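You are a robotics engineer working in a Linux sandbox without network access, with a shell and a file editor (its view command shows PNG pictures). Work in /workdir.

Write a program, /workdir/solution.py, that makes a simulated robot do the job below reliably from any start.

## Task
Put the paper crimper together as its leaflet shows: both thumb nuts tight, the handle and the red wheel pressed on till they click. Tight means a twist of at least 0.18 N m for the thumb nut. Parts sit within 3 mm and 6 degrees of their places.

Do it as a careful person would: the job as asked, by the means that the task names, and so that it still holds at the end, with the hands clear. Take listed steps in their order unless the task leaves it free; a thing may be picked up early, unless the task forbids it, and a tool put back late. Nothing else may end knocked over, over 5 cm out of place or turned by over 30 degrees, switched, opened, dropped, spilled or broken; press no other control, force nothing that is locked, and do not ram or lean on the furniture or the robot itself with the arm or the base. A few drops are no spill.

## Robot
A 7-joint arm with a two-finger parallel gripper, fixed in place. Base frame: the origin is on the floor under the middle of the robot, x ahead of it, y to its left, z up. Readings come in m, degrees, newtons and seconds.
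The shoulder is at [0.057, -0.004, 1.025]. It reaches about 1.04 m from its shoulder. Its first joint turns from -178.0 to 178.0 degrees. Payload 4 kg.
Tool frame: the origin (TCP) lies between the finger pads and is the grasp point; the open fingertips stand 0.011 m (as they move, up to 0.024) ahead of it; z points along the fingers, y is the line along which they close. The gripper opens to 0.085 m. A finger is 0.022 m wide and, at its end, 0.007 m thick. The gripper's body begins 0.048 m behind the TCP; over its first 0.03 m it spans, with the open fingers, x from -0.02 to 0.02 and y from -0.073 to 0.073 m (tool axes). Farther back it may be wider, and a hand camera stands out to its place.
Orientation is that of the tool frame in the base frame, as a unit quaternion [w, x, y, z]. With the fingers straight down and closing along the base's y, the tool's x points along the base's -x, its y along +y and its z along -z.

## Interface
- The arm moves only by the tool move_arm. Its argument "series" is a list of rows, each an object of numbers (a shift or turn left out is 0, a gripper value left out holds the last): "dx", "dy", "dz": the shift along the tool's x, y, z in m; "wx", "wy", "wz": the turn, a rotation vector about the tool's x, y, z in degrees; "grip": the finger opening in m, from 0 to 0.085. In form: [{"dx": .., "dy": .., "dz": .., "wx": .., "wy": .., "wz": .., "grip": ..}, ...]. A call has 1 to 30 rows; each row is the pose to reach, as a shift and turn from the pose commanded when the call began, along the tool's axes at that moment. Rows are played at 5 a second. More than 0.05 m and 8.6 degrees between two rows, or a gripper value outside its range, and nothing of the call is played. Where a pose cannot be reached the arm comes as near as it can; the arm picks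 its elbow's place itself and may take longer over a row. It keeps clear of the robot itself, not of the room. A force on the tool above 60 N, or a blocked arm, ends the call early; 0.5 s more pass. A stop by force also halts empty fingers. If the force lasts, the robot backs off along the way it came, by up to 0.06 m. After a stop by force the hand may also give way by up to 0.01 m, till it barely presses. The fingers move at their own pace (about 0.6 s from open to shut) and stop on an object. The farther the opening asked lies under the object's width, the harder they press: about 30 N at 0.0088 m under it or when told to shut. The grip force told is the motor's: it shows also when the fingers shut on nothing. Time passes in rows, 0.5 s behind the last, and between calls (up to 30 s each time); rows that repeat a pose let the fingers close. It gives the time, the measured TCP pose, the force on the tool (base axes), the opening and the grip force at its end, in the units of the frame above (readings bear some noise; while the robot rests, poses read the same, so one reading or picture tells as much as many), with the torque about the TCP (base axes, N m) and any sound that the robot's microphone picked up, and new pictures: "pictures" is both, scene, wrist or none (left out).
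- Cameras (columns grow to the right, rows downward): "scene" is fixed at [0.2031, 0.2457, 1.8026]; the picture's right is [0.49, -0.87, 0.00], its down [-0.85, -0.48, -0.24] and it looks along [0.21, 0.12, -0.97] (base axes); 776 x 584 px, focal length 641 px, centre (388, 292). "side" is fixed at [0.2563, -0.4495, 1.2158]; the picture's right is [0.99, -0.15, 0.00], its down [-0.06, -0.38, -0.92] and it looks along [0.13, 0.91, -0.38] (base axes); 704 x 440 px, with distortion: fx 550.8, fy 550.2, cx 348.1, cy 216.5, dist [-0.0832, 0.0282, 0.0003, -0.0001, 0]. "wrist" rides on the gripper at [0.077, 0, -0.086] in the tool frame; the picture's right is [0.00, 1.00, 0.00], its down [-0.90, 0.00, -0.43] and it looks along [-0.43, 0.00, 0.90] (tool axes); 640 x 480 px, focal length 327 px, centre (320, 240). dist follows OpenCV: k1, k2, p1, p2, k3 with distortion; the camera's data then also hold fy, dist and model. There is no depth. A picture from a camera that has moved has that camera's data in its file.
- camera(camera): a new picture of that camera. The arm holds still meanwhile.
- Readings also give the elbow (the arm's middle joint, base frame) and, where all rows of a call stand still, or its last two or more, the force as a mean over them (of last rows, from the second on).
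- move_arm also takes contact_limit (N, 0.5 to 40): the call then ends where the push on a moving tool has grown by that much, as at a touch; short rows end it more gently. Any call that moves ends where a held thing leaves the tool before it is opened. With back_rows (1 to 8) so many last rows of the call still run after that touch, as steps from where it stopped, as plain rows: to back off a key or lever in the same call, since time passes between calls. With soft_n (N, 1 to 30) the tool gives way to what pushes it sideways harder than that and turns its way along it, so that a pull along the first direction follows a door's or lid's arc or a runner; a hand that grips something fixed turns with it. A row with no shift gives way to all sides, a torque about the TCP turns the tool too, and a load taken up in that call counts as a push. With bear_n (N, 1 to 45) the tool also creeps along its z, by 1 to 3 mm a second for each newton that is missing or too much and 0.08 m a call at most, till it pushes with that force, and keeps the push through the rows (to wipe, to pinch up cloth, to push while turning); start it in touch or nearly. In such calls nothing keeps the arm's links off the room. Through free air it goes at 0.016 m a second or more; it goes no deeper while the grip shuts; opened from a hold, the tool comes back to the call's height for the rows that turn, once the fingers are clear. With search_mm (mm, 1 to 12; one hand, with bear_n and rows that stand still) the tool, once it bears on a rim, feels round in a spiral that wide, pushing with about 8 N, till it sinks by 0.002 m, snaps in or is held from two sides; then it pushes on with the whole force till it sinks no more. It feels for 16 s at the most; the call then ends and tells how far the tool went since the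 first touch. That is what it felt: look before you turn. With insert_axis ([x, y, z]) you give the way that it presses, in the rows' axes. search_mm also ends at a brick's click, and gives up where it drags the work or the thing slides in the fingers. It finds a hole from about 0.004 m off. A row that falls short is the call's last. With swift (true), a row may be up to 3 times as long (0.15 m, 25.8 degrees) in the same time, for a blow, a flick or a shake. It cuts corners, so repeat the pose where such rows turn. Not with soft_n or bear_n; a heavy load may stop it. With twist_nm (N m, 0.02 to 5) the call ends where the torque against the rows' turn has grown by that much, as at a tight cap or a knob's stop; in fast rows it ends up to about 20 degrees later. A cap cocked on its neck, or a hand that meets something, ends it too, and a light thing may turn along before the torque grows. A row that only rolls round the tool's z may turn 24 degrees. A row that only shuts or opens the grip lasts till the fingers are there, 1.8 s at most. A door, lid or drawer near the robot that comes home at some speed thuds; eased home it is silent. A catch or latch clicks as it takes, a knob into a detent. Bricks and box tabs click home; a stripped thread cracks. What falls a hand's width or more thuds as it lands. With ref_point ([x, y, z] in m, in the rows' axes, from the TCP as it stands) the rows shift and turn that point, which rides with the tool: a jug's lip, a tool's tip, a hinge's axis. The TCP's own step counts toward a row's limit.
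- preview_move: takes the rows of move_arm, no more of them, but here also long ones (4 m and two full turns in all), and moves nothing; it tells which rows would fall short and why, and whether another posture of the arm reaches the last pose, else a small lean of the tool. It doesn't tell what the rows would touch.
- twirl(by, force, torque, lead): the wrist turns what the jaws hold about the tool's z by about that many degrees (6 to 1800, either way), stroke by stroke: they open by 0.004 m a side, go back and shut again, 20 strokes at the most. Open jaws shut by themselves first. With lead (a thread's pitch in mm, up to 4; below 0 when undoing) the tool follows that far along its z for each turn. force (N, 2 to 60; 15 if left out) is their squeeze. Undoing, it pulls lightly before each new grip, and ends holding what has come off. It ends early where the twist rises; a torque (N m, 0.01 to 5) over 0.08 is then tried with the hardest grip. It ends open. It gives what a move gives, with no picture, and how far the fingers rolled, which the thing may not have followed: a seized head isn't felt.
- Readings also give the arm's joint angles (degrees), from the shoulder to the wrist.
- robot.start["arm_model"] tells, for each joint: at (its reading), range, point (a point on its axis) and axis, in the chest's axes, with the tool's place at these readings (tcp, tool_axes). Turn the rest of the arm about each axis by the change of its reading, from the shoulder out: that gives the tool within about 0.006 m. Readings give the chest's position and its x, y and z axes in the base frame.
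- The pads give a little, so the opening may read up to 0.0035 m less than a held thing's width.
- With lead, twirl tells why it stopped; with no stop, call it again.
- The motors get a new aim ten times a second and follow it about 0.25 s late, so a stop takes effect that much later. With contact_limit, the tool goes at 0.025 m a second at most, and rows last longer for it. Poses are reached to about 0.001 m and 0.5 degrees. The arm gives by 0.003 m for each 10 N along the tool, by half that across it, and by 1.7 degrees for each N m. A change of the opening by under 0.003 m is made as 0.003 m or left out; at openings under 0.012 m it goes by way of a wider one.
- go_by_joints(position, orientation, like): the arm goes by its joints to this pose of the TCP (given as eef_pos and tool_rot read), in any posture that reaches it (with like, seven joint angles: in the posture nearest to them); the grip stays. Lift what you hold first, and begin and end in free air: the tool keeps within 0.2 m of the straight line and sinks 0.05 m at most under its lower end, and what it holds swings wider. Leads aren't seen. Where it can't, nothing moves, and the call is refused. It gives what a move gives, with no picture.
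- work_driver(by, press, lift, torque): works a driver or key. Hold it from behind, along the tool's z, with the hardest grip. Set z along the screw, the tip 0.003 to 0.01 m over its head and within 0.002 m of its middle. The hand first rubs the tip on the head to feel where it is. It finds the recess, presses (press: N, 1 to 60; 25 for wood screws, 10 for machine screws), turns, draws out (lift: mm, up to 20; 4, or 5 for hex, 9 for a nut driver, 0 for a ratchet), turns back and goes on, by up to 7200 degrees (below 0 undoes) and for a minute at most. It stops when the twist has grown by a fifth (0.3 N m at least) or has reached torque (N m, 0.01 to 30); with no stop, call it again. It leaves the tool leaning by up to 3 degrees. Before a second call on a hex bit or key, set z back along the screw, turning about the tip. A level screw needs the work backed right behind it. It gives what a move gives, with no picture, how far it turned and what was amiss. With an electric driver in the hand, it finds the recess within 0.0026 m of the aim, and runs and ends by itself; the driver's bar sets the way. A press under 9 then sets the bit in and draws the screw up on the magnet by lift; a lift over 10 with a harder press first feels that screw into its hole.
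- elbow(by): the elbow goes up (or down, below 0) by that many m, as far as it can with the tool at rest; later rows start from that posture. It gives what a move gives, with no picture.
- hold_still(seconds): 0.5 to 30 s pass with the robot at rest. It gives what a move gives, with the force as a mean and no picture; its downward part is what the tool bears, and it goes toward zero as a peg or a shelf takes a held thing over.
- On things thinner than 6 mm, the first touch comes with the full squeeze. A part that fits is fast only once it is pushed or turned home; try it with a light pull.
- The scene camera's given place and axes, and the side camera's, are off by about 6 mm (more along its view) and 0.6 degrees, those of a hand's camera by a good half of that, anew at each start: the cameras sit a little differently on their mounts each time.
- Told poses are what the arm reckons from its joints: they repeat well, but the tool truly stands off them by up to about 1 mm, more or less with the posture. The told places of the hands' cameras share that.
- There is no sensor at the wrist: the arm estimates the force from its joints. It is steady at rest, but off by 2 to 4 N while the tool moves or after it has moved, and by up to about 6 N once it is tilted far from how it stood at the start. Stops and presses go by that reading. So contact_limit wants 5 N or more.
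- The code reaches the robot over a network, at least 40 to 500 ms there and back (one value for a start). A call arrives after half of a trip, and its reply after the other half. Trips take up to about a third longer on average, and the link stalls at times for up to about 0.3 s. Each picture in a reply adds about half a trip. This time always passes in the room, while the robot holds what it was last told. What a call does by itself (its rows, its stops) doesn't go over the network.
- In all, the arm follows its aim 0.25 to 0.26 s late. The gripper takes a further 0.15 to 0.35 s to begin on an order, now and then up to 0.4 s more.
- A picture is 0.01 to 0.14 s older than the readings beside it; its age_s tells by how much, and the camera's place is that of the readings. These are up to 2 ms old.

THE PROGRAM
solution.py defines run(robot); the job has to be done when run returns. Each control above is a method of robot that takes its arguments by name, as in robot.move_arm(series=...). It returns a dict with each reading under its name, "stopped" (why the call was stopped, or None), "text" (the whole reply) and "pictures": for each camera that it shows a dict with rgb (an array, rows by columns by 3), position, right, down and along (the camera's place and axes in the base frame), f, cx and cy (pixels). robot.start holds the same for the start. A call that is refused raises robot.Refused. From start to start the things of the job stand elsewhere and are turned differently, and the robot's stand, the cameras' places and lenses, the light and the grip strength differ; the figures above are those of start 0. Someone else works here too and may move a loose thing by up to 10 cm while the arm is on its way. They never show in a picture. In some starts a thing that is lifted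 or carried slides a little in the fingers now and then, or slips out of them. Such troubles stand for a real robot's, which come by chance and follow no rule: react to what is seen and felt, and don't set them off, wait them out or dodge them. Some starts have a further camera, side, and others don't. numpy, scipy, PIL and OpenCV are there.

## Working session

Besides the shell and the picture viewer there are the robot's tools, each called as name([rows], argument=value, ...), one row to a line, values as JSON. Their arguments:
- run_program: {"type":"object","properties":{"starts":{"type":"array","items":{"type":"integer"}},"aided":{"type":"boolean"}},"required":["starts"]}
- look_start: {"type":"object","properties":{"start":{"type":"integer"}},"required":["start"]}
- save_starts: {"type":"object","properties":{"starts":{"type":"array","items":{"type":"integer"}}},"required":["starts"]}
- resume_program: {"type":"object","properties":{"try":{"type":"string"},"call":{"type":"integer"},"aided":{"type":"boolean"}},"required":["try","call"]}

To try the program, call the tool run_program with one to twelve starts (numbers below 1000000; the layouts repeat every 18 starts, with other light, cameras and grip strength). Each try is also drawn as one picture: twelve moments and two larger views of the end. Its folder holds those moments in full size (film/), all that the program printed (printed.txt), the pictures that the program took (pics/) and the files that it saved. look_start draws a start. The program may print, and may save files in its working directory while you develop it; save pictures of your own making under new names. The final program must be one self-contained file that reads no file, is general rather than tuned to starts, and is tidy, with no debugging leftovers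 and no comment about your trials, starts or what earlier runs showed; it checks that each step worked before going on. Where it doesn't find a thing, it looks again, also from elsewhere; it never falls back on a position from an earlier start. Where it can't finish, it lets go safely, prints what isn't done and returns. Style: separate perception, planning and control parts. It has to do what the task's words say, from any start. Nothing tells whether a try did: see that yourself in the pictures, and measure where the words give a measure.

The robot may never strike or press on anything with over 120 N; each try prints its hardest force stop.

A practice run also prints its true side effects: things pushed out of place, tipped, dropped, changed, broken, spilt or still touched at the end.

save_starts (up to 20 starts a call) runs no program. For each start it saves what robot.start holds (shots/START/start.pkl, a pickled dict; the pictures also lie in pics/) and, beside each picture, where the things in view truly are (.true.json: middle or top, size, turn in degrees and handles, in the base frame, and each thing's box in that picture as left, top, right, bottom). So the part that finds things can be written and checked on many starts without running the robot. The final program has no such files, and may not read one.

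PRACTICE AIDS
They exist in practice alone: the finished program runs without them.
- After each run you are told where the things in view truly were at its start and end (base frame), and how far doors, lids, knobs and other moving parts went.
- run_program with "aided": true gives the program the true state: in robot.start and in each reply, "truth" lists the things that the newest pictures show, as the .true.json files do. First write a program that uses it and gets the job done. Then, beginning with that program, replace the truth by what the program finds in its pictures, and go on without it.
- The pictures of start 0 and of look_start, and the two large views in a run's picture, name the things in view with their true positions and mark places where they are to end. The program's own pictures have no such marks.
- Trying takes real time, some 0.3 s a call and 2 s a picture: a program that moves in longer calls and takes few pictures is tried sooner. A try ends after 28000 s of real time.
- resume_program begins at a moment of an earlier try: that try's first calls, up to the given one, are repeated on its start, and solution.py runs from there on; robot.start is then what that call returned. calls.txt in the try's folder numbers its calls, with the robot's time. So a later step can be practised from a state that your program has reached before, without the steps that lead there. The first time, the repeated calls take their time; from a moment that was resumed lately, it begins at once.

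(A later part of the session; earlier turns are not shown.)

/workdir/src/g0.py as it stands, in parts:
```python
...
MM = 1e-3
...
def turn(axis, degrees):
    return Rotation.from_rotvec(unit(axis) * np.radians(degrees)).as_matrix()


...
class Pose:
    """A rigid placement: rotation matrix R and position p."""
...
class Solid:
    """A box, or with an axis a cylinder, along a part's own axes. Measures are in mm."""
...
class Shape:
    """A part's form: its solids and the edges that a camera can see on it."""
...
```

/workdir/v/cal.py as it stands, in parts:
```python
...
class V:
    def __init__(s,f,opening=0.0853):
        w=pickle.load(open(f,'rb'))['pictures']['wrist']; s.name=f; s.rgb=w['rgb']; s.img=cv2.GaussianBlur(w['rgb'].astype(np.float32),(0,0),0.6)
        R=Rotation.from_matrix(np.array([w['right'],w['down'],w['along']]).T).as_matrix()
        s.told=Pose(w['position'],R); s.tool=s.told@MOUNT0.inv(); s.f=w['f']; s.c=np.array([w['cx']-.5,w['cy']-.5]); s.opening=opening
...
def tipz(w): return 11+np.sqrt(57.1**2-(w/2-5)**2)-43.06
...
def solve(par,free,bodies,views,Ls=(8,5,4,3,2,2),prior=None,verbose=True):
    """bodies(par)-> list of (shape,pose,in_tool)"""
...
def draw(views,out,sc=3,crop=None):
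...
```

View /workdir/v/a.png

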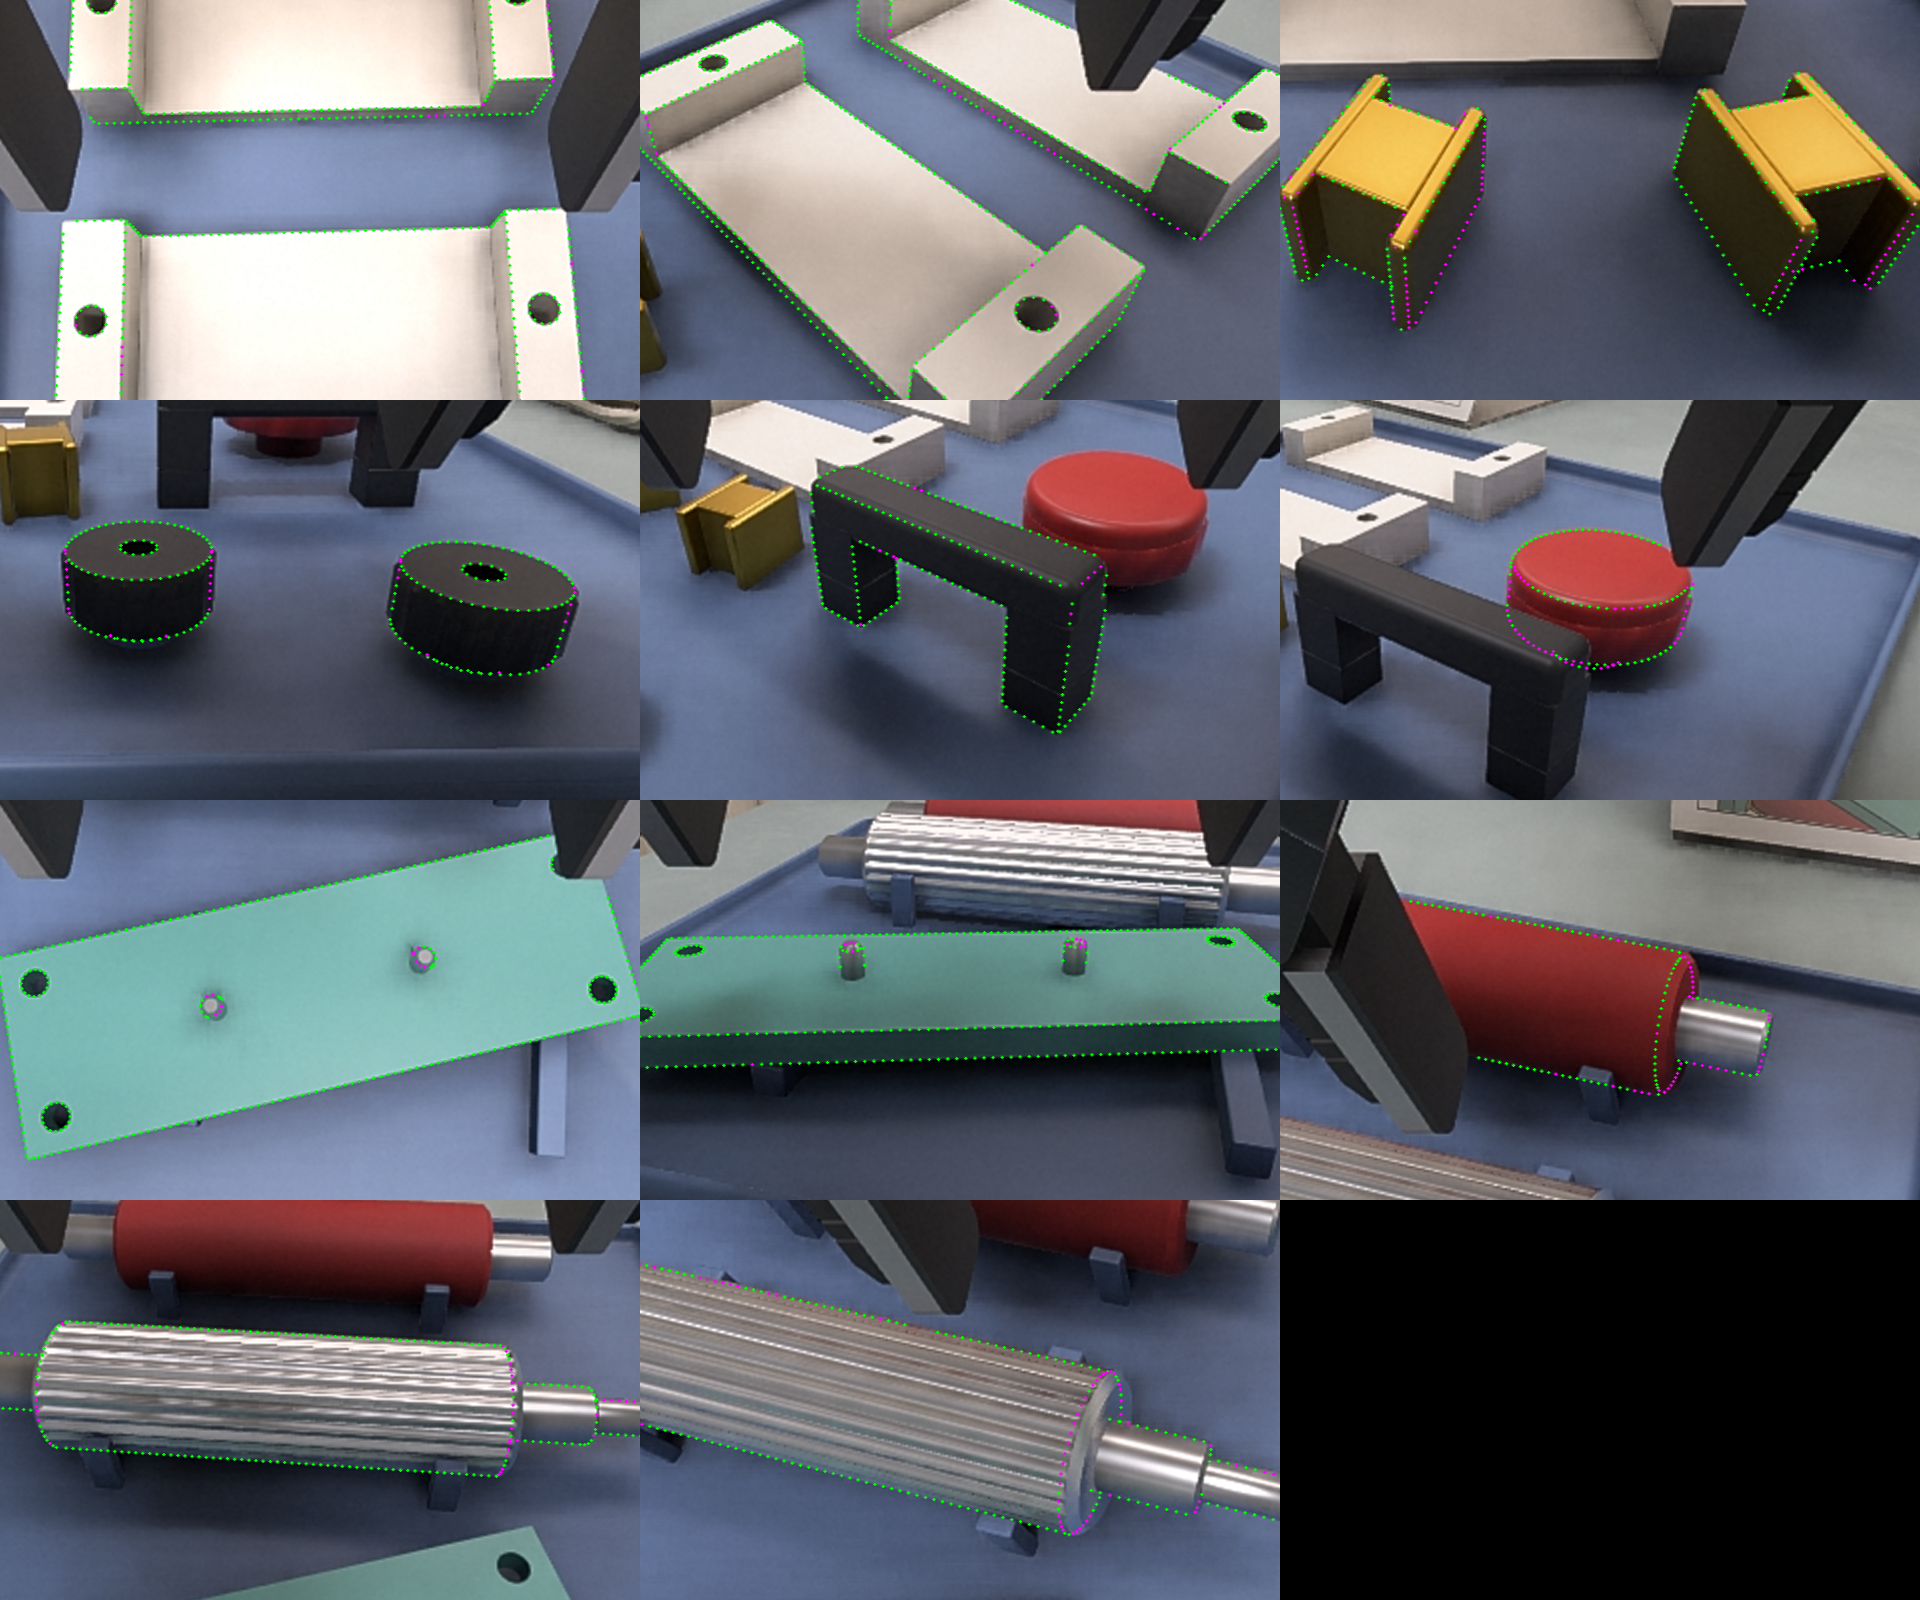

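```bash
cd /workdir; cat > v/cal3.py <<'E'
exec(open('/workdir/v/cal.py').read())
P0=json.load(open('v/par1.json')); MT={k:P0[k] for k in ['mx','my','mz','ma','mb','mc']}
allv=[]
def pad(p): return Shape([Solid((-p['w'],p['w']),(0,p['t']),(-p['l'],0))],spacing=1)
def B(p):
    return [(pad(p),Pose(np.array([p['x'],p['y']+p['o']/2,p['z']])*MM,turn(X,p['a'])),True),(pad(p),Pose(np.array([p['x'],p['y']-p['o']/2,p['z']])*MM,turn(Z,180)@turn(X,p['a'])),True)]
for fs,o in (([f'v{i:02d}' for i in (0,4,5,7,9,10,11,16,22,23,27,30)],85.3),(['half'],40),(['shut'],0.5)):
    views=[V(f'runs/004_start5/{f}.pkl') for f in fs]
    par={**MT,'x':0,'y':0,'o':o,'z':tipz(o),'a':0,'w':11.001,'t':7.002,'l':37.503}
    solve(par,['x','y','o','z'],B,views,Ls=(8,6,4,3),verbose=False)
    solve(par,['x','y','o','z','a','w','t','l'] if o>80 else ['x','y','o','z','a'],B,views,Ls=(3,2,2))
    allv+=views[:2]
draw(allv,'v/a.png',sc=2.2,crop=(960,480))
E
python3 v/cal3.py; grep -A8 -m2 opening runs/004_start5/printed.txt | head -3
```

```text
{'x': -1.05, 'y': -0.0, 'o': 86.74, 'z': 12.25}
3 4752 inl 0.79 med 0.12
2 4752 inl 0.83 med 0.11
2 4752 inl 0.83 med 0.11
{'x': -0.71, 'y': -0.01, 'o': 86.54, 'z': 12.52, 'a': -0.03, 'w': 11.1, 't': 6.73, 'l': 37.96}
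{'x': -1.8, 'y': 0.02, 'o': 41.14, 'z': 25.01}
3 389 inl 0.79 med 0.26
2 392 inl 0.84 med 0.25
2 393 inl 0.83 med 0.24
{'x': -1.99, 'y': 0.02, 'o': 41.08, 'z': 25.29, 'a': 0.25}
{'x': -6.46, 'y': -0.68, 'o': 0.32, 'z': 31.95}
3 278 inl 0.71 med 0.33
2 278 inl 0.74 med 0.31
2 278 inl 0.73 med 0.31
{'x': -6.5, 'y': -0.68, 'o': 0.26, 'z': 31.99, 'a': 0.1}
opening: 0.0853
grasp_force: 0.0
joint angles: [19.4, 12.4, -14.3, 145.2, -70.4, -22.3, -138.0]
```

View /workdir/v/a.png

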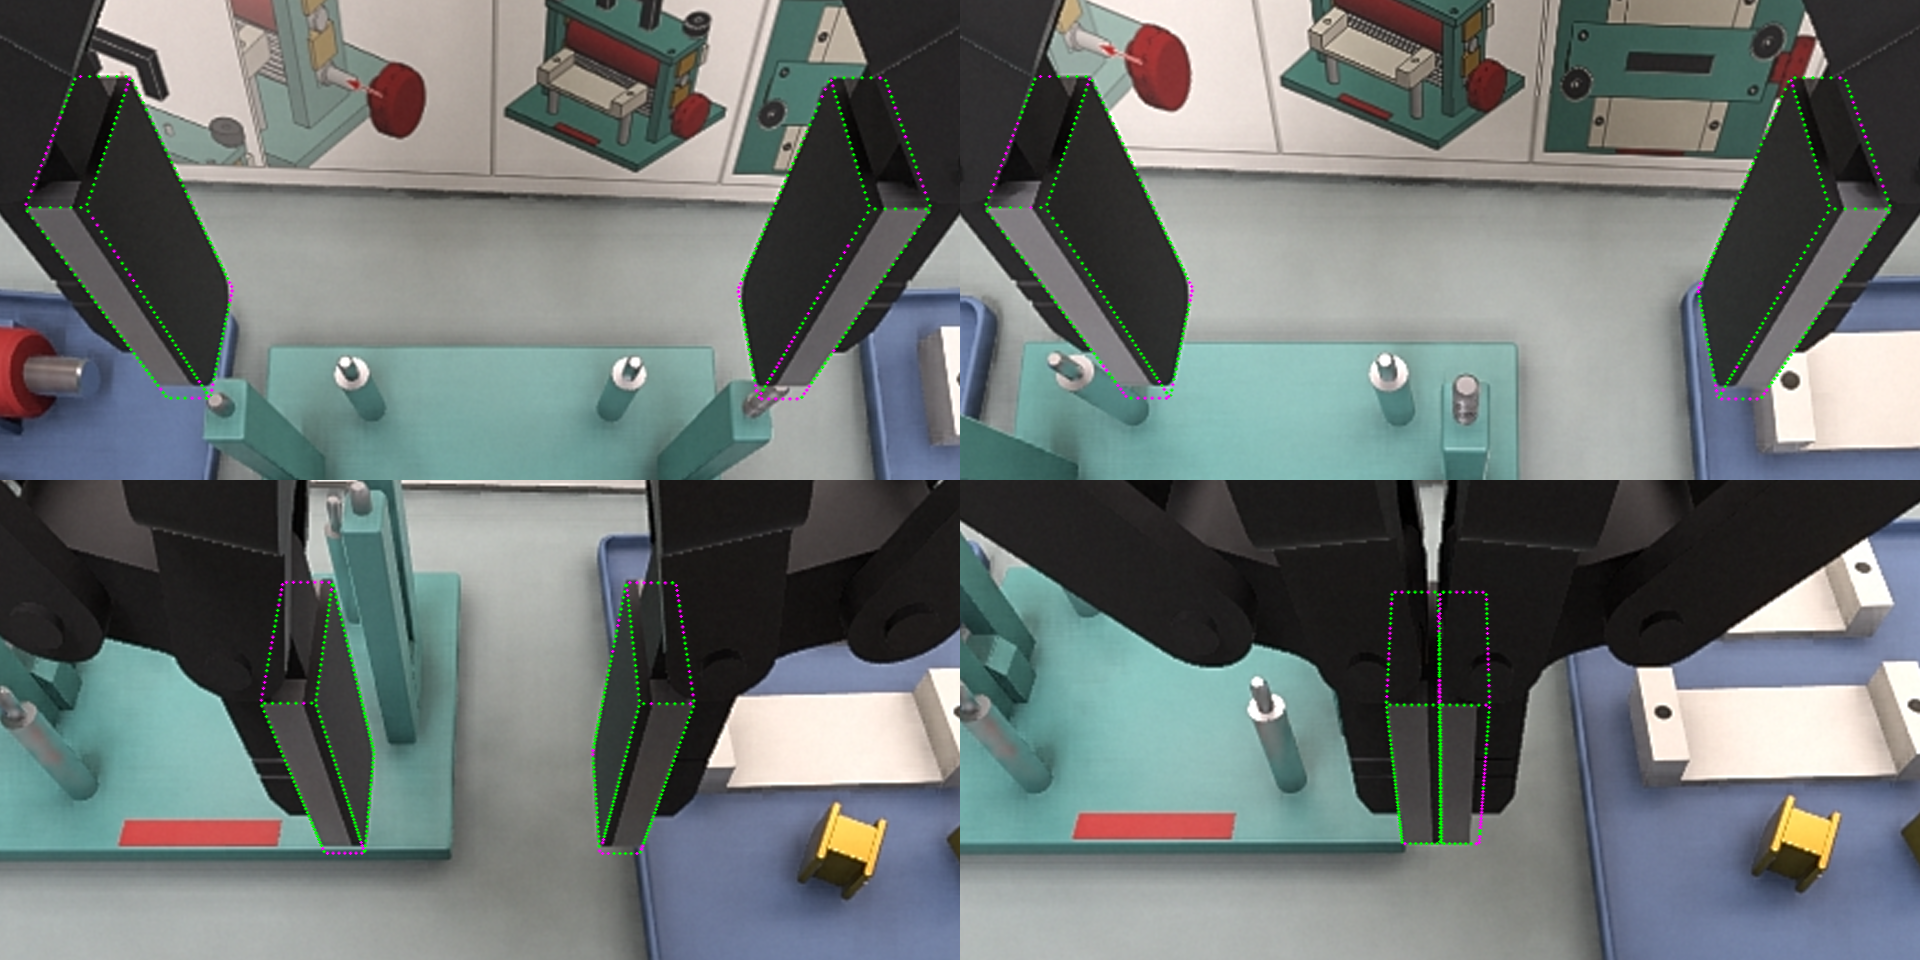

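```bash
cd /workdir
df -h /workdir | tail -1; du -sh runs shots
```

```text
/dev/vda        252G  1.6G   80G   2% /
68M	runs
83M	shots
```

save_starts(starts=[100,101,102,103,104,105,106,107,108,109,110,111,112,113,114,115,116,117,118,119])

```text
shots/100: start.pkl, pics/000_scene.true.json, pics/000_wrist.true.json, pics/000_side.true.json
shots/101: start.pkl, pics/000_scene.true.json, pics/000_wrist.true.json, pics/000_side.true.json
shots/102: start.pkl, pics/000_scene.true.json, pics/000_wrist.true.json, pics/000_side.true.json
shots/103: start.pkl, pics/000_scene.true.json, pics/000_wrist.true.json, pics/000_side.true.json
shots/104: start.pkl, pics/000_scene.true.json, pics/000_wrist.true.json, pics/000_side.true.json
shots/105: start.pkl, pics/000_scene.true.json, pics/000_wrist.true.json, pics/000_side.true.json
shots/106: start.pkl, pics/000_scene.true.json, pics/000_wrist.true.json, pics/000_side.true.json
shots/107: start.pkl, pics/000_scene.true.json, pics/000_wrist.true.json, pics/000_side.true.json
shots/108: start.pkl, pics/000_scene.true.json, pics/000_wrist.true.json, pics/000_side.true.json
shots/109: start.pkl, pics/000_scene.true.json, pics/000_wrist.true.json, pics/000_side.true.json
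shots/110: start.pkl, pics/000_scene.true.json, pics/000_wrist.true.json, pics/000_side.true.json
shots/111: start.pkl, pics/000_scene.true.json, pics/000_wrist.true.json, pics/000_side.true.json
shots/112: start.pkl, pics/000_scene.true.json, pics/000_wrist.true.json, pics/000_side.true.json
shots/113: start.pkl, pics/000_scene.true.json, pics/000_wrist.true.json, pics/000_side.true.json
shots/114: start.pkl, pics/000_scene.true.json, pics/000_wrist.true.json, pics/000_side.true.json
shots/115: start.pkl, pics/000_scene.true.json, pics/000_wrist.true.json, pics/000_side.true.json
shots/116: start.pkl, pics/000_scene.true.json, pics/000_wrist.true.json, pics/000_side.true.json
shots/117: start.pkl, pics/000_scene.true.json, pics/000_wrist.true.json, pics/000_side.true.json
shots/118: start.pkl, pics/000_scene.true.json, pics/000_wrist.true.json, pics/000_side.true.json
shots/119: start.pkl, pics/000_scene.true.json, pics/000_wrist.true.json, pics/000_side.true.json
```

```bash
cd /workdir; cat > /tmp/a.py <<'E'
import pickle, json, numpy as np, cv2
np.set_printoptions(precision=2,suppress=True,linewidth=200)
ims=[]
for i in list(range(100,120)):
    s=pickle.load(open(f'shots/{i}/start.pkl','rb'))
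    th=json.load(open(f'shots/{i}/pics/000_scene.true.json'))['things']
    print(i,i%18,s['joint angles'],{c:(round(p['f']),p.get('model'),p['rgb'].shape[0]) for c,p in s['pictures'].items()},[t['centre'] for t in th if t['name']=='carrying handle'])
    for c in('scene','wrist'):
        im=cv2.resize(s['pictures'][c]['rgb'][:,:,::-1],(240,180),interpolation=cv2.INTER_AREA); cv2.putText(im,str(i),(5,20),0,.6,(0,0,255),2); ims.append(im)
cv2.imwrite('v/a.png',np.vstack([np.hstack(ims[i:i+8]) for i in range(0,40,8)]))
E
python3 /tmp/a.py
```

```text
100 10 [38.1, 14.2, -6.4, 81.9, 1.6, 83.9, 135.5] {'scene': (802, None, 584), 'wrist': (327, None, 480), 'side': (526, 'radial', 440)} [[0.545, 0.174, 0.751]]
101 11 [45.9, 15.2, -0.1, 88.0, -0.1, 76.8, 134.0] {'scene': (802, None, 584), 'wrist': (327, None, 480), 'side': (488, 'radial', 440)} [[0.668, 0.202, 0.751]]
102 12 [-40.8, 35.9, -89.3, 82.1, 36.1, 95.9, 136.0] {'scene': (628, None, 584), 'wrist': (327, None, 480), 'side': (551, 'radial', 440)} [[0.767, 0.175, 0.751]]
103 13 [-43.1, 28.0, -81.5, 87.4, 27.8, 88.3, 141.8] {'scene': (685, None, 584), 'wrist': (327, None, 480), 'side': (551, 'radial', 440)} [[0.58, 0.134, 0.762]]
104 14 [34.3, 14.5, -9.2, 84.1, 2.3, 81.5, 136.4] {'scene': (705, None, 584), 'wrist': (327, None, 480), 'side': (543, 'radial', 440)} [[0.612, 0.219, 0.751]]
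105 15 [-23.2, 34.3, -55.6, 78.8, 28.2, 81.2, 148.1] {'scene': (802, None, 584), 'wrist': (327, None, 480), 'side': (535, 'radial', 440)} [[0.526, 0.141, 0.762]]
106 16 [46.6, 16.0, -2.6, 89.7, 0.8, 74.3, 130.7] {'scene': (513, None, 584), 'wrist': (327, None, 480), 'side': (551, 'radial', 440)} [[0.522, 0.141, 0.762]]
107 17 [36.9, 24.8, -8.3, 84.2, 3.6, 71.2, 134.4] {'scene': (802, None, 584), 'wrist': (327, None, 480), 'side': (524, 'radial', 440)} [[0.614, 0.048, 0.751]]
108 0 [28.2, 26.8, -12.3, 74.9, 5.6, 78.8, 139.6] {'scene': (802, None, 584), 'wrist': (327, None, 480), 'side': (506, 'radial', 440)} [[0.615, 0.191, 0.762]]
109 1 [33.4, 26.6, -6.6, 75.1, 3.0, 78.5, 140.1] {'scene': (801, None, 584), 'wrist': (327, None, 480), 'side': (541, 'radial', 440)} [[0.588, 0.136, 0.751]]
110 2 [35.8, 18.6, -8.4, 87.2, 2.8, 74.5, 135.6] {'scene': (802, None, 584), 'wrist': (327, None, 480), 'side': (492, 'radial', 440)} [[0.651, 0.156, 0.762]]
111 3 [-66.8, 18.1, 0.2, 95.0, 0.0, 66.9, -113.0] {'scene': (802, None, 584), 'wrist': (327, None, 480), 'side': (551, 'radial', 440)} [[0.373, -0.363, 0.751]]
112 4 [-43.9, 38.9, -92.1, 84.8, 39.2, 95.4, 135.6] {'scene': (686, None, 584), 'wrist': (327, None, 480), 'side': (547, 'radial', 440)} [[0.604, 0.215, 0.751]]
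113 5 [-4.1, 28.4, 36.6, 79.5, -16.9, 77.6, -139.0] {'scene': (677, None, 584), 'wrist': (327, None, 480), 'side': (490, 'radial', 440)} [[0.421, -0.255, 0.762]]
114 6 [40.7, 26.1, -2.1, 69.9, 0.9, 84.0, 137.3] {'scene': (762, None, 584), 'wrist': (327, None, 480), 'side': (511, 'radial', 440)} [[0.491, 0.149, 0.751]]
115 7 [76.3, 21.8, 0.5, 84.2, -0.2, 74.0, 104.3] {'scene': (802, None, 584), 'wrist': (327, None, 480), 'side': (551, 'radial', 440)} [[0.597, 0.206, 0.751]]
116 8 [94.1, 23.1, -1.2, 86.5, 0.5, 70.4, 84.7] {'scene': (546, None, 584), 'wrist': (327, None, 480), 'side': (533, 'radial', 440)} [[0.507, 0.183, 0.751]]
117 9 [-30.4, 35.0, -53.1, 79.4, 27.9, 79.2, 157.3] {'scene': (570, None, 584), 'wrist': (327, None, 480), 'side': (489, 'radial', 440)} [[0.683, 0.165, 0.751]]
118 10 [19.2, 28.6, -20.0, 79.6, 9.8, 73.5, 140.3] {'scene': (600, None, 584), 'wrist': (327, None, 480), 'side': (551, 'radial', 440)} [[0.545, 0.174, 0.751]]
119 11 [-14.9, 23.3, -51.7, 93.1, 18.8, 72.7, 139.8] {'scene': (613, None, 584), 'wrist': (327, None, 480), 'side': (505, 'radial', 440)} [[0.668, 0.202, 0.751]]
```

View /workdir/v/a.png

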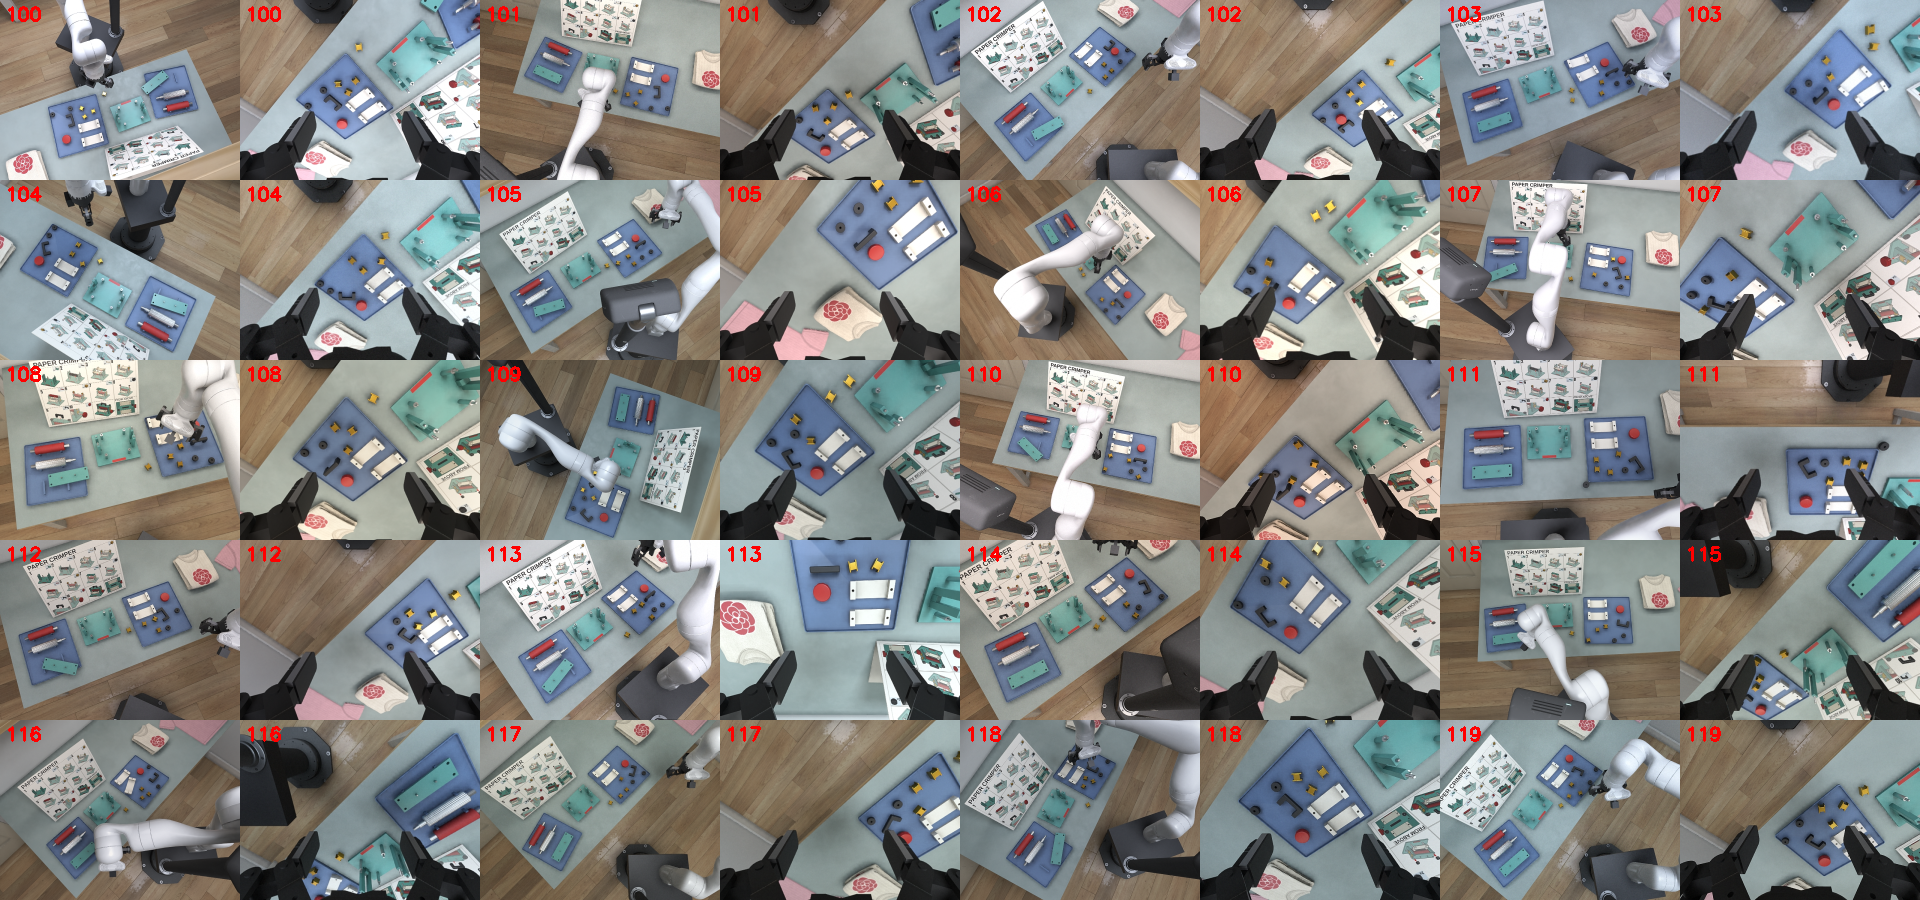

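```bash
cd /workdir; cat > /tmp/a.py <<'E'
exec(open('/workdir/v/cal.py').read())
import os
def proj(w,P):
    q=(np.array(P)-w['position'])@np.array([w['right'],w['down'],w['along']]).T
    return q[:2]/q[2]*w['f']+[w['cx']-.5,w['cy']-.5]
FR={0:(.41,.495),1:(.375,.46),4:(.41,.495),5:(.49,.11),6:(.269,.495),7:(.375,.53),8:(.304,.53),9:(.481,.495),10:(.375,.46),12:(.516,.46),13:(.375,.46)}
S={}
for d in sorted(os.listdir('shots'),key=int):
    s=pickle.load(open(f'shots/{d}/start.pkl','rb'))
    th=[t for c in('scene','side','wrist') for t in json.load(open(f'shots/{d}/pics/000_{c}.true.json'))['things']]
    for c in ('scene','wrist'):
        w=s['pictures'][c]; im=cv2.GaussianBlur(w['rgb'].astype(np.float32),(0,0),1)
        pts=[]
        for t in json.load(open(f'shots/{d}/pics/000_{c}.true.json'))['things']:
            b=t['box']; u=np.array([(b[0]+b[2])/2,(b[1]+b[3])/2]); n=t['name']
            if n in('carrying handle','crimper leaflet') or 'tray' in n or 'fold' in n: continue
            off=u-proj(w,t['centre']); pts.append((n,u))
            if n=='turning wheel':
                for tr in th:
                    if tr['name']=='fittings tray':
                        R=turn(Z,tr['yaw']); cc=np.array(tr['centre'])
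                        pts+=[('tray',proj(w,cc+R@[0.03,0.11,0])+off),('table',proj(w,cc+R@[0.17,-0.03,0])+off),('table',proj(w,cc+R@[-0.2,-0.13,0])+off)];break
        for n,u in pts:
            if 5<u[0]<im.shape[1]-5 and 5<u[1]<(im.shape[0]-5 if c=='scene' else 290): S.setdefault((n,c),[]).append(im[int(u[1]),int(u[0])])
for k in sorted(S):
    v=np.array(S[k])+8; f=np.stack([np.log(v[:,0]/v[:,1]),np.log(v[:,2]/v[:,1]),v.max(1)-8],1)
    print(k,len(v),*[np.percentile(f[:,i],[5,20,50,80,95]) for i in range(3)])
E
python3 /tmp/a.py
```

```text
Traceback (most recent call last):
  File "/tmp/a.py", line 15, in <module>
    b=t['box']; u=np.array([(b[0]+b[2])/2,(b[1]+b[3])/2]); n=t['name']
      ~^^^^^^^
KeyError: 'box'
```

```bash
cd /workdir; sed -i "s/            b=t\['box'\]; u=/            if 'box' not in t: continue\n            b=t['box']; u=/" /tmp/a.py; python3 /tmp/a.py
```

```text
('bearing block', 'scene') 151 [0.14 0.21 0.25 0.27 0.3 ] [-1.07 -1.02 -0.97 -0.89 -0.73] [114.52 134.89 155.37 177.26 233.67]
('bearing block', 'wrist') 109 [0.08 0.15 0.22 0.25 0.3 ] [-1.06 -0.99 -0.93 -0.84 -0.6 ] [114.7  157.29 191.02 232.75 252.34]
('bridge plate', 'scene') 38 [-0.47 -0.45 -0.41 -0.38 -0.35] [-0.08 -0.05 -0.02  0.02  0.05] [119.8  143.29 158.6  177.96 189.24]
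('bridge plate', 'wrist') 10 [-0.46 -0.44 -0.42 -0.39 -0.36] [-0.07 -0.05 -0.03  0.01  0.02] [134.07 145.65 164.38 176.13 191.33]
('crimper frame', 'scene') 23 [-0.45 -0.39 -0.34 -0.3   0.01] [-0.07 -0.05 -0.02  0.01  0.04] [135.2  143.67 166.24 199.4  233.96]
('crimper frame', 'wrist') 18 [-0.43 -0.41 -0.34 -0.25 -0.16] [-0.09 -0.06 -0.03  0.    0.02] [113.4  135.29 167.28 187.97 219.21]
('feed table', 'scene') 76 [-0.02  0.    0.01  0.03  0.06] [-0.09 -0.06 -0.04 -0.    0.02] [193.34 218.83 235.2  253.62 254.89]
('feed table', 'wrist') 40 [-0.02 -0.01  0.    0.02  0.05] [-0.06 -0.04 -0.    0.    0.  ] [210.69 231.63 253.03 254.81 254.96]
('fluted roller', 'scene') 38 [-0.05 -0.03 -0.01  0.02  0.04] [-0.04 -0.01  0.01  0.04  0.06] [146.12 160.47 183.92 201.98 218.09]
('fluted roller', 'wrist') 11 [-0.13 -0.07 -0.05  0.    0.04] [-0.01  0.02  0.05  0.14  0.18] [103.94 110.98 140.4  177.88 209.03]
('rubber roller', 'scene') 38 [0.81 0.84 0.87 0.92 0.97] [-0.04 -0.01  0.03  0.06  0.1 ] [141.62 151.85 171.56 182.38 192.04]
('rubber roller', 'wrist') 11 [-0.02  0.05  0.97  1.01  1.08] [-0.01  0.    0.04  0.08  0.23] [ 85.1  119.13 124.53 142.61 162.93]
('table', 'scene') 58 [-0.13 -0.09 -0.07 -0.03 -0.01] [-0.07 -0.04 -0.    0.03  0.08] [122.62 140.95 157.21 179.86 192.57]
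('table', 'wrist') 27 [-0.12 -0.09 -0.06 -0.03 -0.02] [-0.06 -0.03 -0.01  0.03  0.05] [139.68 145.49 169.61 186.14 206.11]
('thumb nut', 'scene') 74 [-0.09 -0.05 -0.02  0.02  0.05] [-0.05  0.01  0.05  0.09  0.15] [25.35 31.68 40.27 50.1  63.4 ]
('thumb nut', 'wrist') 46 [-0.08 -0.05 -0.02  0.    0.02] [-0.02  0.02  0.06  0.1   0.15] [22.5  32.59 42.48 58.6  66.48]
('tray', 'scene') 29 [-0.21 -0.19 -0.16 -0.12 -0.11] [0.15 0.19 0.23 0.26 0.29] [132.75 145.42 162.25 179.69 194.78]
('tray', 'wrist') 8 [-0.2  -0.18 -0.15 -0.12 -0.1 ] [0.18 0.2  0.22 0.23 0.25] [144.7  148.06 175.4  187.55 191.74]
('turning wheel', 'scene') 37 [0.83 0.88 0.92 1.   1.04] [-0.09 -0.07 -0.04  0.    0.04] [150.48 159.45 179.18 197.71 217.16]
('turning wheel', 'wrist') 11 [0.7  0.71 0.77 0.93 0.99] [-0.06 -0.04 -0.03  0.02  0.04] [169.9  183.22 193.43 213.93 220.44]
```

```bash
cd /workdir; mkdir -p p; cat > p/1_geometry.py <<'E'
"""Assembles the paper crimper as its leaflet shows.

The program has six parts: geometry, the kit (the parts' forms and places), perception (finding things in pictures
and fitting their edges), planning (grasps and paths), control (the arm's moves) and the job that ties them together.
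Lengths are in m and angles in degrees, but for the parts' drawings, which are in mm.
"""
import itertools
from functools import lru_cache

import cv2
import numpy as np
from scipy import ndimage
from scipy.spatial.transform import Rotation

# ======================================================================================================================
# Geometry
# ======================================================================================================================

MM = 1e-3
X, Y, Z = np.eye(3)


def unit(v):
    v = np.asarray(v, float)
    return v / np.maximum(np.linalg.norm(v, axis=-1, keepdims=True), 1e-12)


def turn(axis, degrees):
    return Rotation.from_rotvec(unit(axis) * np.radians(degrees)).as_matrix()


def angle_between(a, b):
    return float(np.degrees(np.arccos(np.clip(unit(a) @ unit(b), -1, 1))))


def angle_about(axis, a, b):
    return float(np.degrees(np.arctan2(np.cross(a, b) @ axis, a @ b)))


def swing(a, b):
    """The least rotation that lays direction a onto direction b."""
    return turn(np.cross(a, b), angle_between(a, b))


def ramp(value, low, high):
    return np.clip((value - low) / (high - low), 0, 1)


class Pose:
    """A rigid placement: position p and rotation matrix R."""

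    def __init__(self, p=(0, 0, 0), R=None):
        self.p = np.array(p, float)
        self.R = np.eye(3) if R is None else np.array(R, float)

    def __matmul__(self, other):
        if isinstance(other, Pose):
            return Pose(self.p + self.R @ other.p, self.R @ other.R)
        return np.asarray(other, float) @ self.R.T + self.p

    def inv(self):
        return Pose(-self.R.T @ self.p, self.R.T)

    def shifted(self, by):
        return Pose(self.p + by, self.R)

    def nudged(self, step):
        """Shifted by step[:3] and turned about its own origin by the rotation vector step[3:]."""
        return Pose(self.p + step[:3], Rotation.from_rotvec(step[3:]).as_matrix() @ self.R)

    def offset_from(self, other):
        """The step that nudges the other pose onto this one."""
        return np.r_[self.p - other.p, Rotation.from_matrix(self.R @ other.R.T).as_rotvec()]

    def distance(self, other):
        """How far it is from the other pose, in m and in degrees."""
        step = self.offset_from(other)
        return float(np.linalg.norm(step[:3])), float(np.degrees(np.linalg.norm(step[3:])))

    @property
    def yaw(self):
        return float(np.degrees(np.arctan2(self.R[1, 0], self.R[0, 0])))


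def spread(half, spacing):
    count = max(1, int(2 * half / spacing + 0.1))
    return (np.arange(count) + 0.5) / count * 2 * half - half


def ring(a, b, count):
    """Outward directions and tangents round a circle in the plane of a and b."""
    return [(a * np.cos(t) + b * np.sin(t), b * np.cos(t) - a * np.sin(t))
            for t in (np.arange(count) + 0.5) * 2 * np.pi / count]


class Solid:
    """A box, or with an axis a cylinder, that lies along its part's axes. It is drawn in mm."""

    def __init__(self, x, y, z, axis=None, bevel=0.0, drawn=True):
        span = np.sort(np.array([x, y, z], float), axis=1) * MM
        self.centre, self.half = span.mean(1), (span[:, 1] - span[:, 0]) / 2
        self.axis, self.bevel, self.drawn = axis, bevel * MM, drawn
        self.across = None if axis is None else [(axis + 1) % 3, (axis + 2) % 3]
        if axis is None:
            corners = np.array(list(itertools.product((-1, 1), repeat=3)))
        else:
            corners = np.array([out + end * np.eye(3)[axis] for out, _ in ring(*np.eye(3)[self.across], 24)
                                for end in (-1, 1)])
        self.corners = self.centre + corners * self.half

    def distance(self, points):
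        """Signed distances of points from the surface, below zero inside."""
        q = points - self.centre
        if self.axis is None:
            q = np.abs(q) - self.half
        else:
            q = np.stack([np.abs(q[:, self.axis]) - self.half[self.axis],
                          np.linalg.norm(q[:, self.across], axis=1) - self.half[self.across[0]]], 1)
        return np.linalg.norm(np.maximum(q, 0), axis=1) + np.minimum(q.max(1), 0)

    def hides(self, eye, points):
        """Which of the sight lines from the eye to the points pass through the solid."""
        o, d = eye - self.centre, points - eye
        d = np.where(np.abs(d) < 1e-12, 1e-12, d)
        half = np.maximum(self.half - 0.3 * MM - 0.45 * self.bevel, 1e-5)
        a, b = (-half - o) / d, (half - o) / d
        enter, leave = np.minimum(a, b).max(1), np.maximum(a, b).min(1)
        if self.axis is not None:
            o, d, radius = o[self.across], d[:, self.across], half[self.across[0]]
            dd, do = (d ** 2).sum(1), d @ o
            root = np.sqrt(np.maximum(do ** 2 - dd * (o @ o - radius ** 2), 0))
            enter, leave = np.maximum(enter, (-do - root) / dd), np.minimum(leave, (-do + root) / dd)
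        return (enter < leave) & (enter < 1) & (leave > 0)

    def skin(self, spacing):
        """Points all over the surface."""
        counts = np.ceil(2 * self.half / spacing).astype(int) + 1
        grid = np.stack(np.meshgrid(*[np.linspace(-1, 1, n) for n in counts]), -1).reshape(-1, 3)
        grid = grid[np.abs(grid).max(1) == 1]
        if self.axis is not None:
            flat = grid[:, self.across]
            grid[:, self.across] = unit(flat) * np.abs(flat).max(1, keepdims=True)
        return self.centre + grid * self.half

    def edges(self, spacing):
        """Rows of: point inside the bevel, tangent, the two faces' normals, bevel radius, side of a cylinder."""
        rows, bevel = [], self.bevel
        for k in range(3) if self.axis is None else [self.axis]:
            along, a, b = np.roll(np.eye(3), -k, axis=0)
            steps = spread(self.half[k] - bevel, spacing)
            if self.axis is None:
                for na, nb in ((a, b), (a, -b), (-a, b), (-a, -b)):
                    core = self.centre + (na + nb) * (self.half - bevel)
                    rows += [np.r_[core + t * along, along, na, nb, bevel, 0] for t in steps]
                continue
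            radius = self.half @ a
            rows += [np.r_[self.centre + t * along, along, a, b, radius, side] for t in steps for side in (-1, 1)]
            for out, tangent in ring(a, b, max(12, int(2 * np.pi * radius / spacing))):
                for end in (along, -along):
                    core = self.centre + end * (self.half[k] - bevel) + out * (radius - bevel)
                    rows.append(np.r_[core, tangent, end, out, bevel, 0])
        return np.array(rows)


def rod(axis, span, diameter, at=(0, 0), **options):
    """A cylinder along an axis; at gives its place along the other two axes, in their order."""
    spans = [(c - diameter / 2, c + diameter / 2) for c in at]
    spans.insert(axis, span)
    return Solid(*spans, axis=axis, **options)


def hole(centre, normal, diameter):
    """The rim of a hole in a face, as edge rows."""
    return [np.r_[(np.array(centre) + out * diameter / 2) * MM, tangent, normal, normal, 0, 0]
            for out, tangent in ring(np.roll(normal, 1), np.roll(normal, 2), 20)]


def line(start, end, normal):
    """A line on a face, as edge rows."""
    start, end = np.array(start) * MM, np.array(end) * MM
    tangent = unit(end - start)
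    return [np.r_[(start + end) / 2 + t * tangent, tangent, normal, normal, 0, 0]
            for t in spread(np.linalg.norm(end - start) / 2, 2 * MM)]


class Shape:
    """A thing's form: its solids and the edges that a camera can see on it."""

    def __init__(self, solids, marks=(), spacing=2.0):
        self.solids = solids
        self.corners = np.vstack([solid.corners for solid in solids])
        self.centre = (self.corners.min(0) + self.corners.max(0)) / 2
        self.radius = np.linalg.norm(self.corners - self.centre, axis=1).max()
        rows = [np.array(marks).reshape(-1, 14)]
        for solid in (s for s in solids if s.drawn):
            edges = solid.edges(spacing * MM)
            a, b = edges[:, 6:9], edges[:, 9:12]
            corner = edges[:, :3] + (a + b) * edges[:, 12:13]
            joined = np.zeros(len(edges), bool)
            for other, probe in itertools.product(solids, (a - b, b - a)):
                if other is not solid:
                    joined |= other.distance(corner + 0.4 * MM * probe) < 0
            rows.append(edges[~joined | (edges[:, 13] != 0)])
        self.edges = np.vstack(rows)

    def outline(self, eye):
        """The edge points that face the eye, their outward directions, and which of them are silhouette."""
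        e = self.edges
        core, tangent, a, b, radius, side = e[:, :3], e[:, 3:6], e[:, 6:9], e[:, 9:12], e[:, 12:13], e[:, 13]
        sight = unit(eye - core)
        facing_a, facing_b = (a * sight).sum(1), (b * sight).sum(1)
        out = np.cross(tangent, sight)
        crosswise = np.linalg.norm(out, axis=1) > 0.2
        out = unit(out) * np.where(side != 0, side, np.where((out * (a + b)).sum(1) < 0, -1, 1))[:, None]
        silhouette = (side != 0) | ((facing_a > 0) != (facing_b > 0))
        points = core + radius * np.where(silhouette[:, None], out, unit(a + b))
        keep = crosswise & (silhouette | (np.minimum(facing_a, facing_b) > 0.15))
        keep[keep] = ~self.hides(eye, points[keep])
        return points[keep], tangent[keep], out[keep], silhouette[keep]

    def hides(self, eye, points):
        hidden = np.zeros(len(points), bool)
        for solid in self.solids:
            hidden |= solid.hides(eye, points)
        return hidden

    def distance(self, points):
        return np.min([solid.distance(points) for solid in self.solids], axis=0)

    @lru_cache(maxsize=None)
    def skin(self, spacing):
        return np.vstack([solid.skin(spacing) for solid in self.solids])

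E
cat > p/2_kit.py <<'E'

# ======================================================================================================================
# The kit and the hand
# ======================================================================================================================
# The frame's x runs along the rollers toward the wheel, its y away from the red stripe, its z up from the bench.

BENCH = 0.74
TRAY_FLOOR = 4 * MM
TRAY_RIM = 12 * MM
THREAD_PITCH_MM = 1.0
SIDES = (1, -1)
CORNERS = list(itertools.product(SIDES, SIDES))
LEVEL = np.eye(3)


class Grip:
    """A way to hold a part: the line of closing, the point between the pads, the width there, and how far past
    that point the fingertips may reach, best first. Measures are in mm."""

    def __init__(self, closing, centre, width, bites, cost=0.0):
        self.closing, self.centre, self.width = closing, np.array(centre) * MM, width * MM
        self.bites, self.cost = np.array(bites) * MM, cost


class Kind:
    """A sort of thing. rests are the ways in which it can lie, the usual ones first; flips are the axes about which
    half a turn leaves it the same, and axis is the one that it is round about."""

    def __init__(self, name, colour, shape, rests=(LEVEL,), flips=(), axis=None, grips=()):
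        self.name, self.colour, self.shape, self.rests = name, colour, shape, rests
        self.axis, self.grips = axis, grips
        self.flips = [LEVEL] + [turn(flip, 180) for flip in flips]

    def twins(self, step=15):
        """The rotations that leave it the same."""
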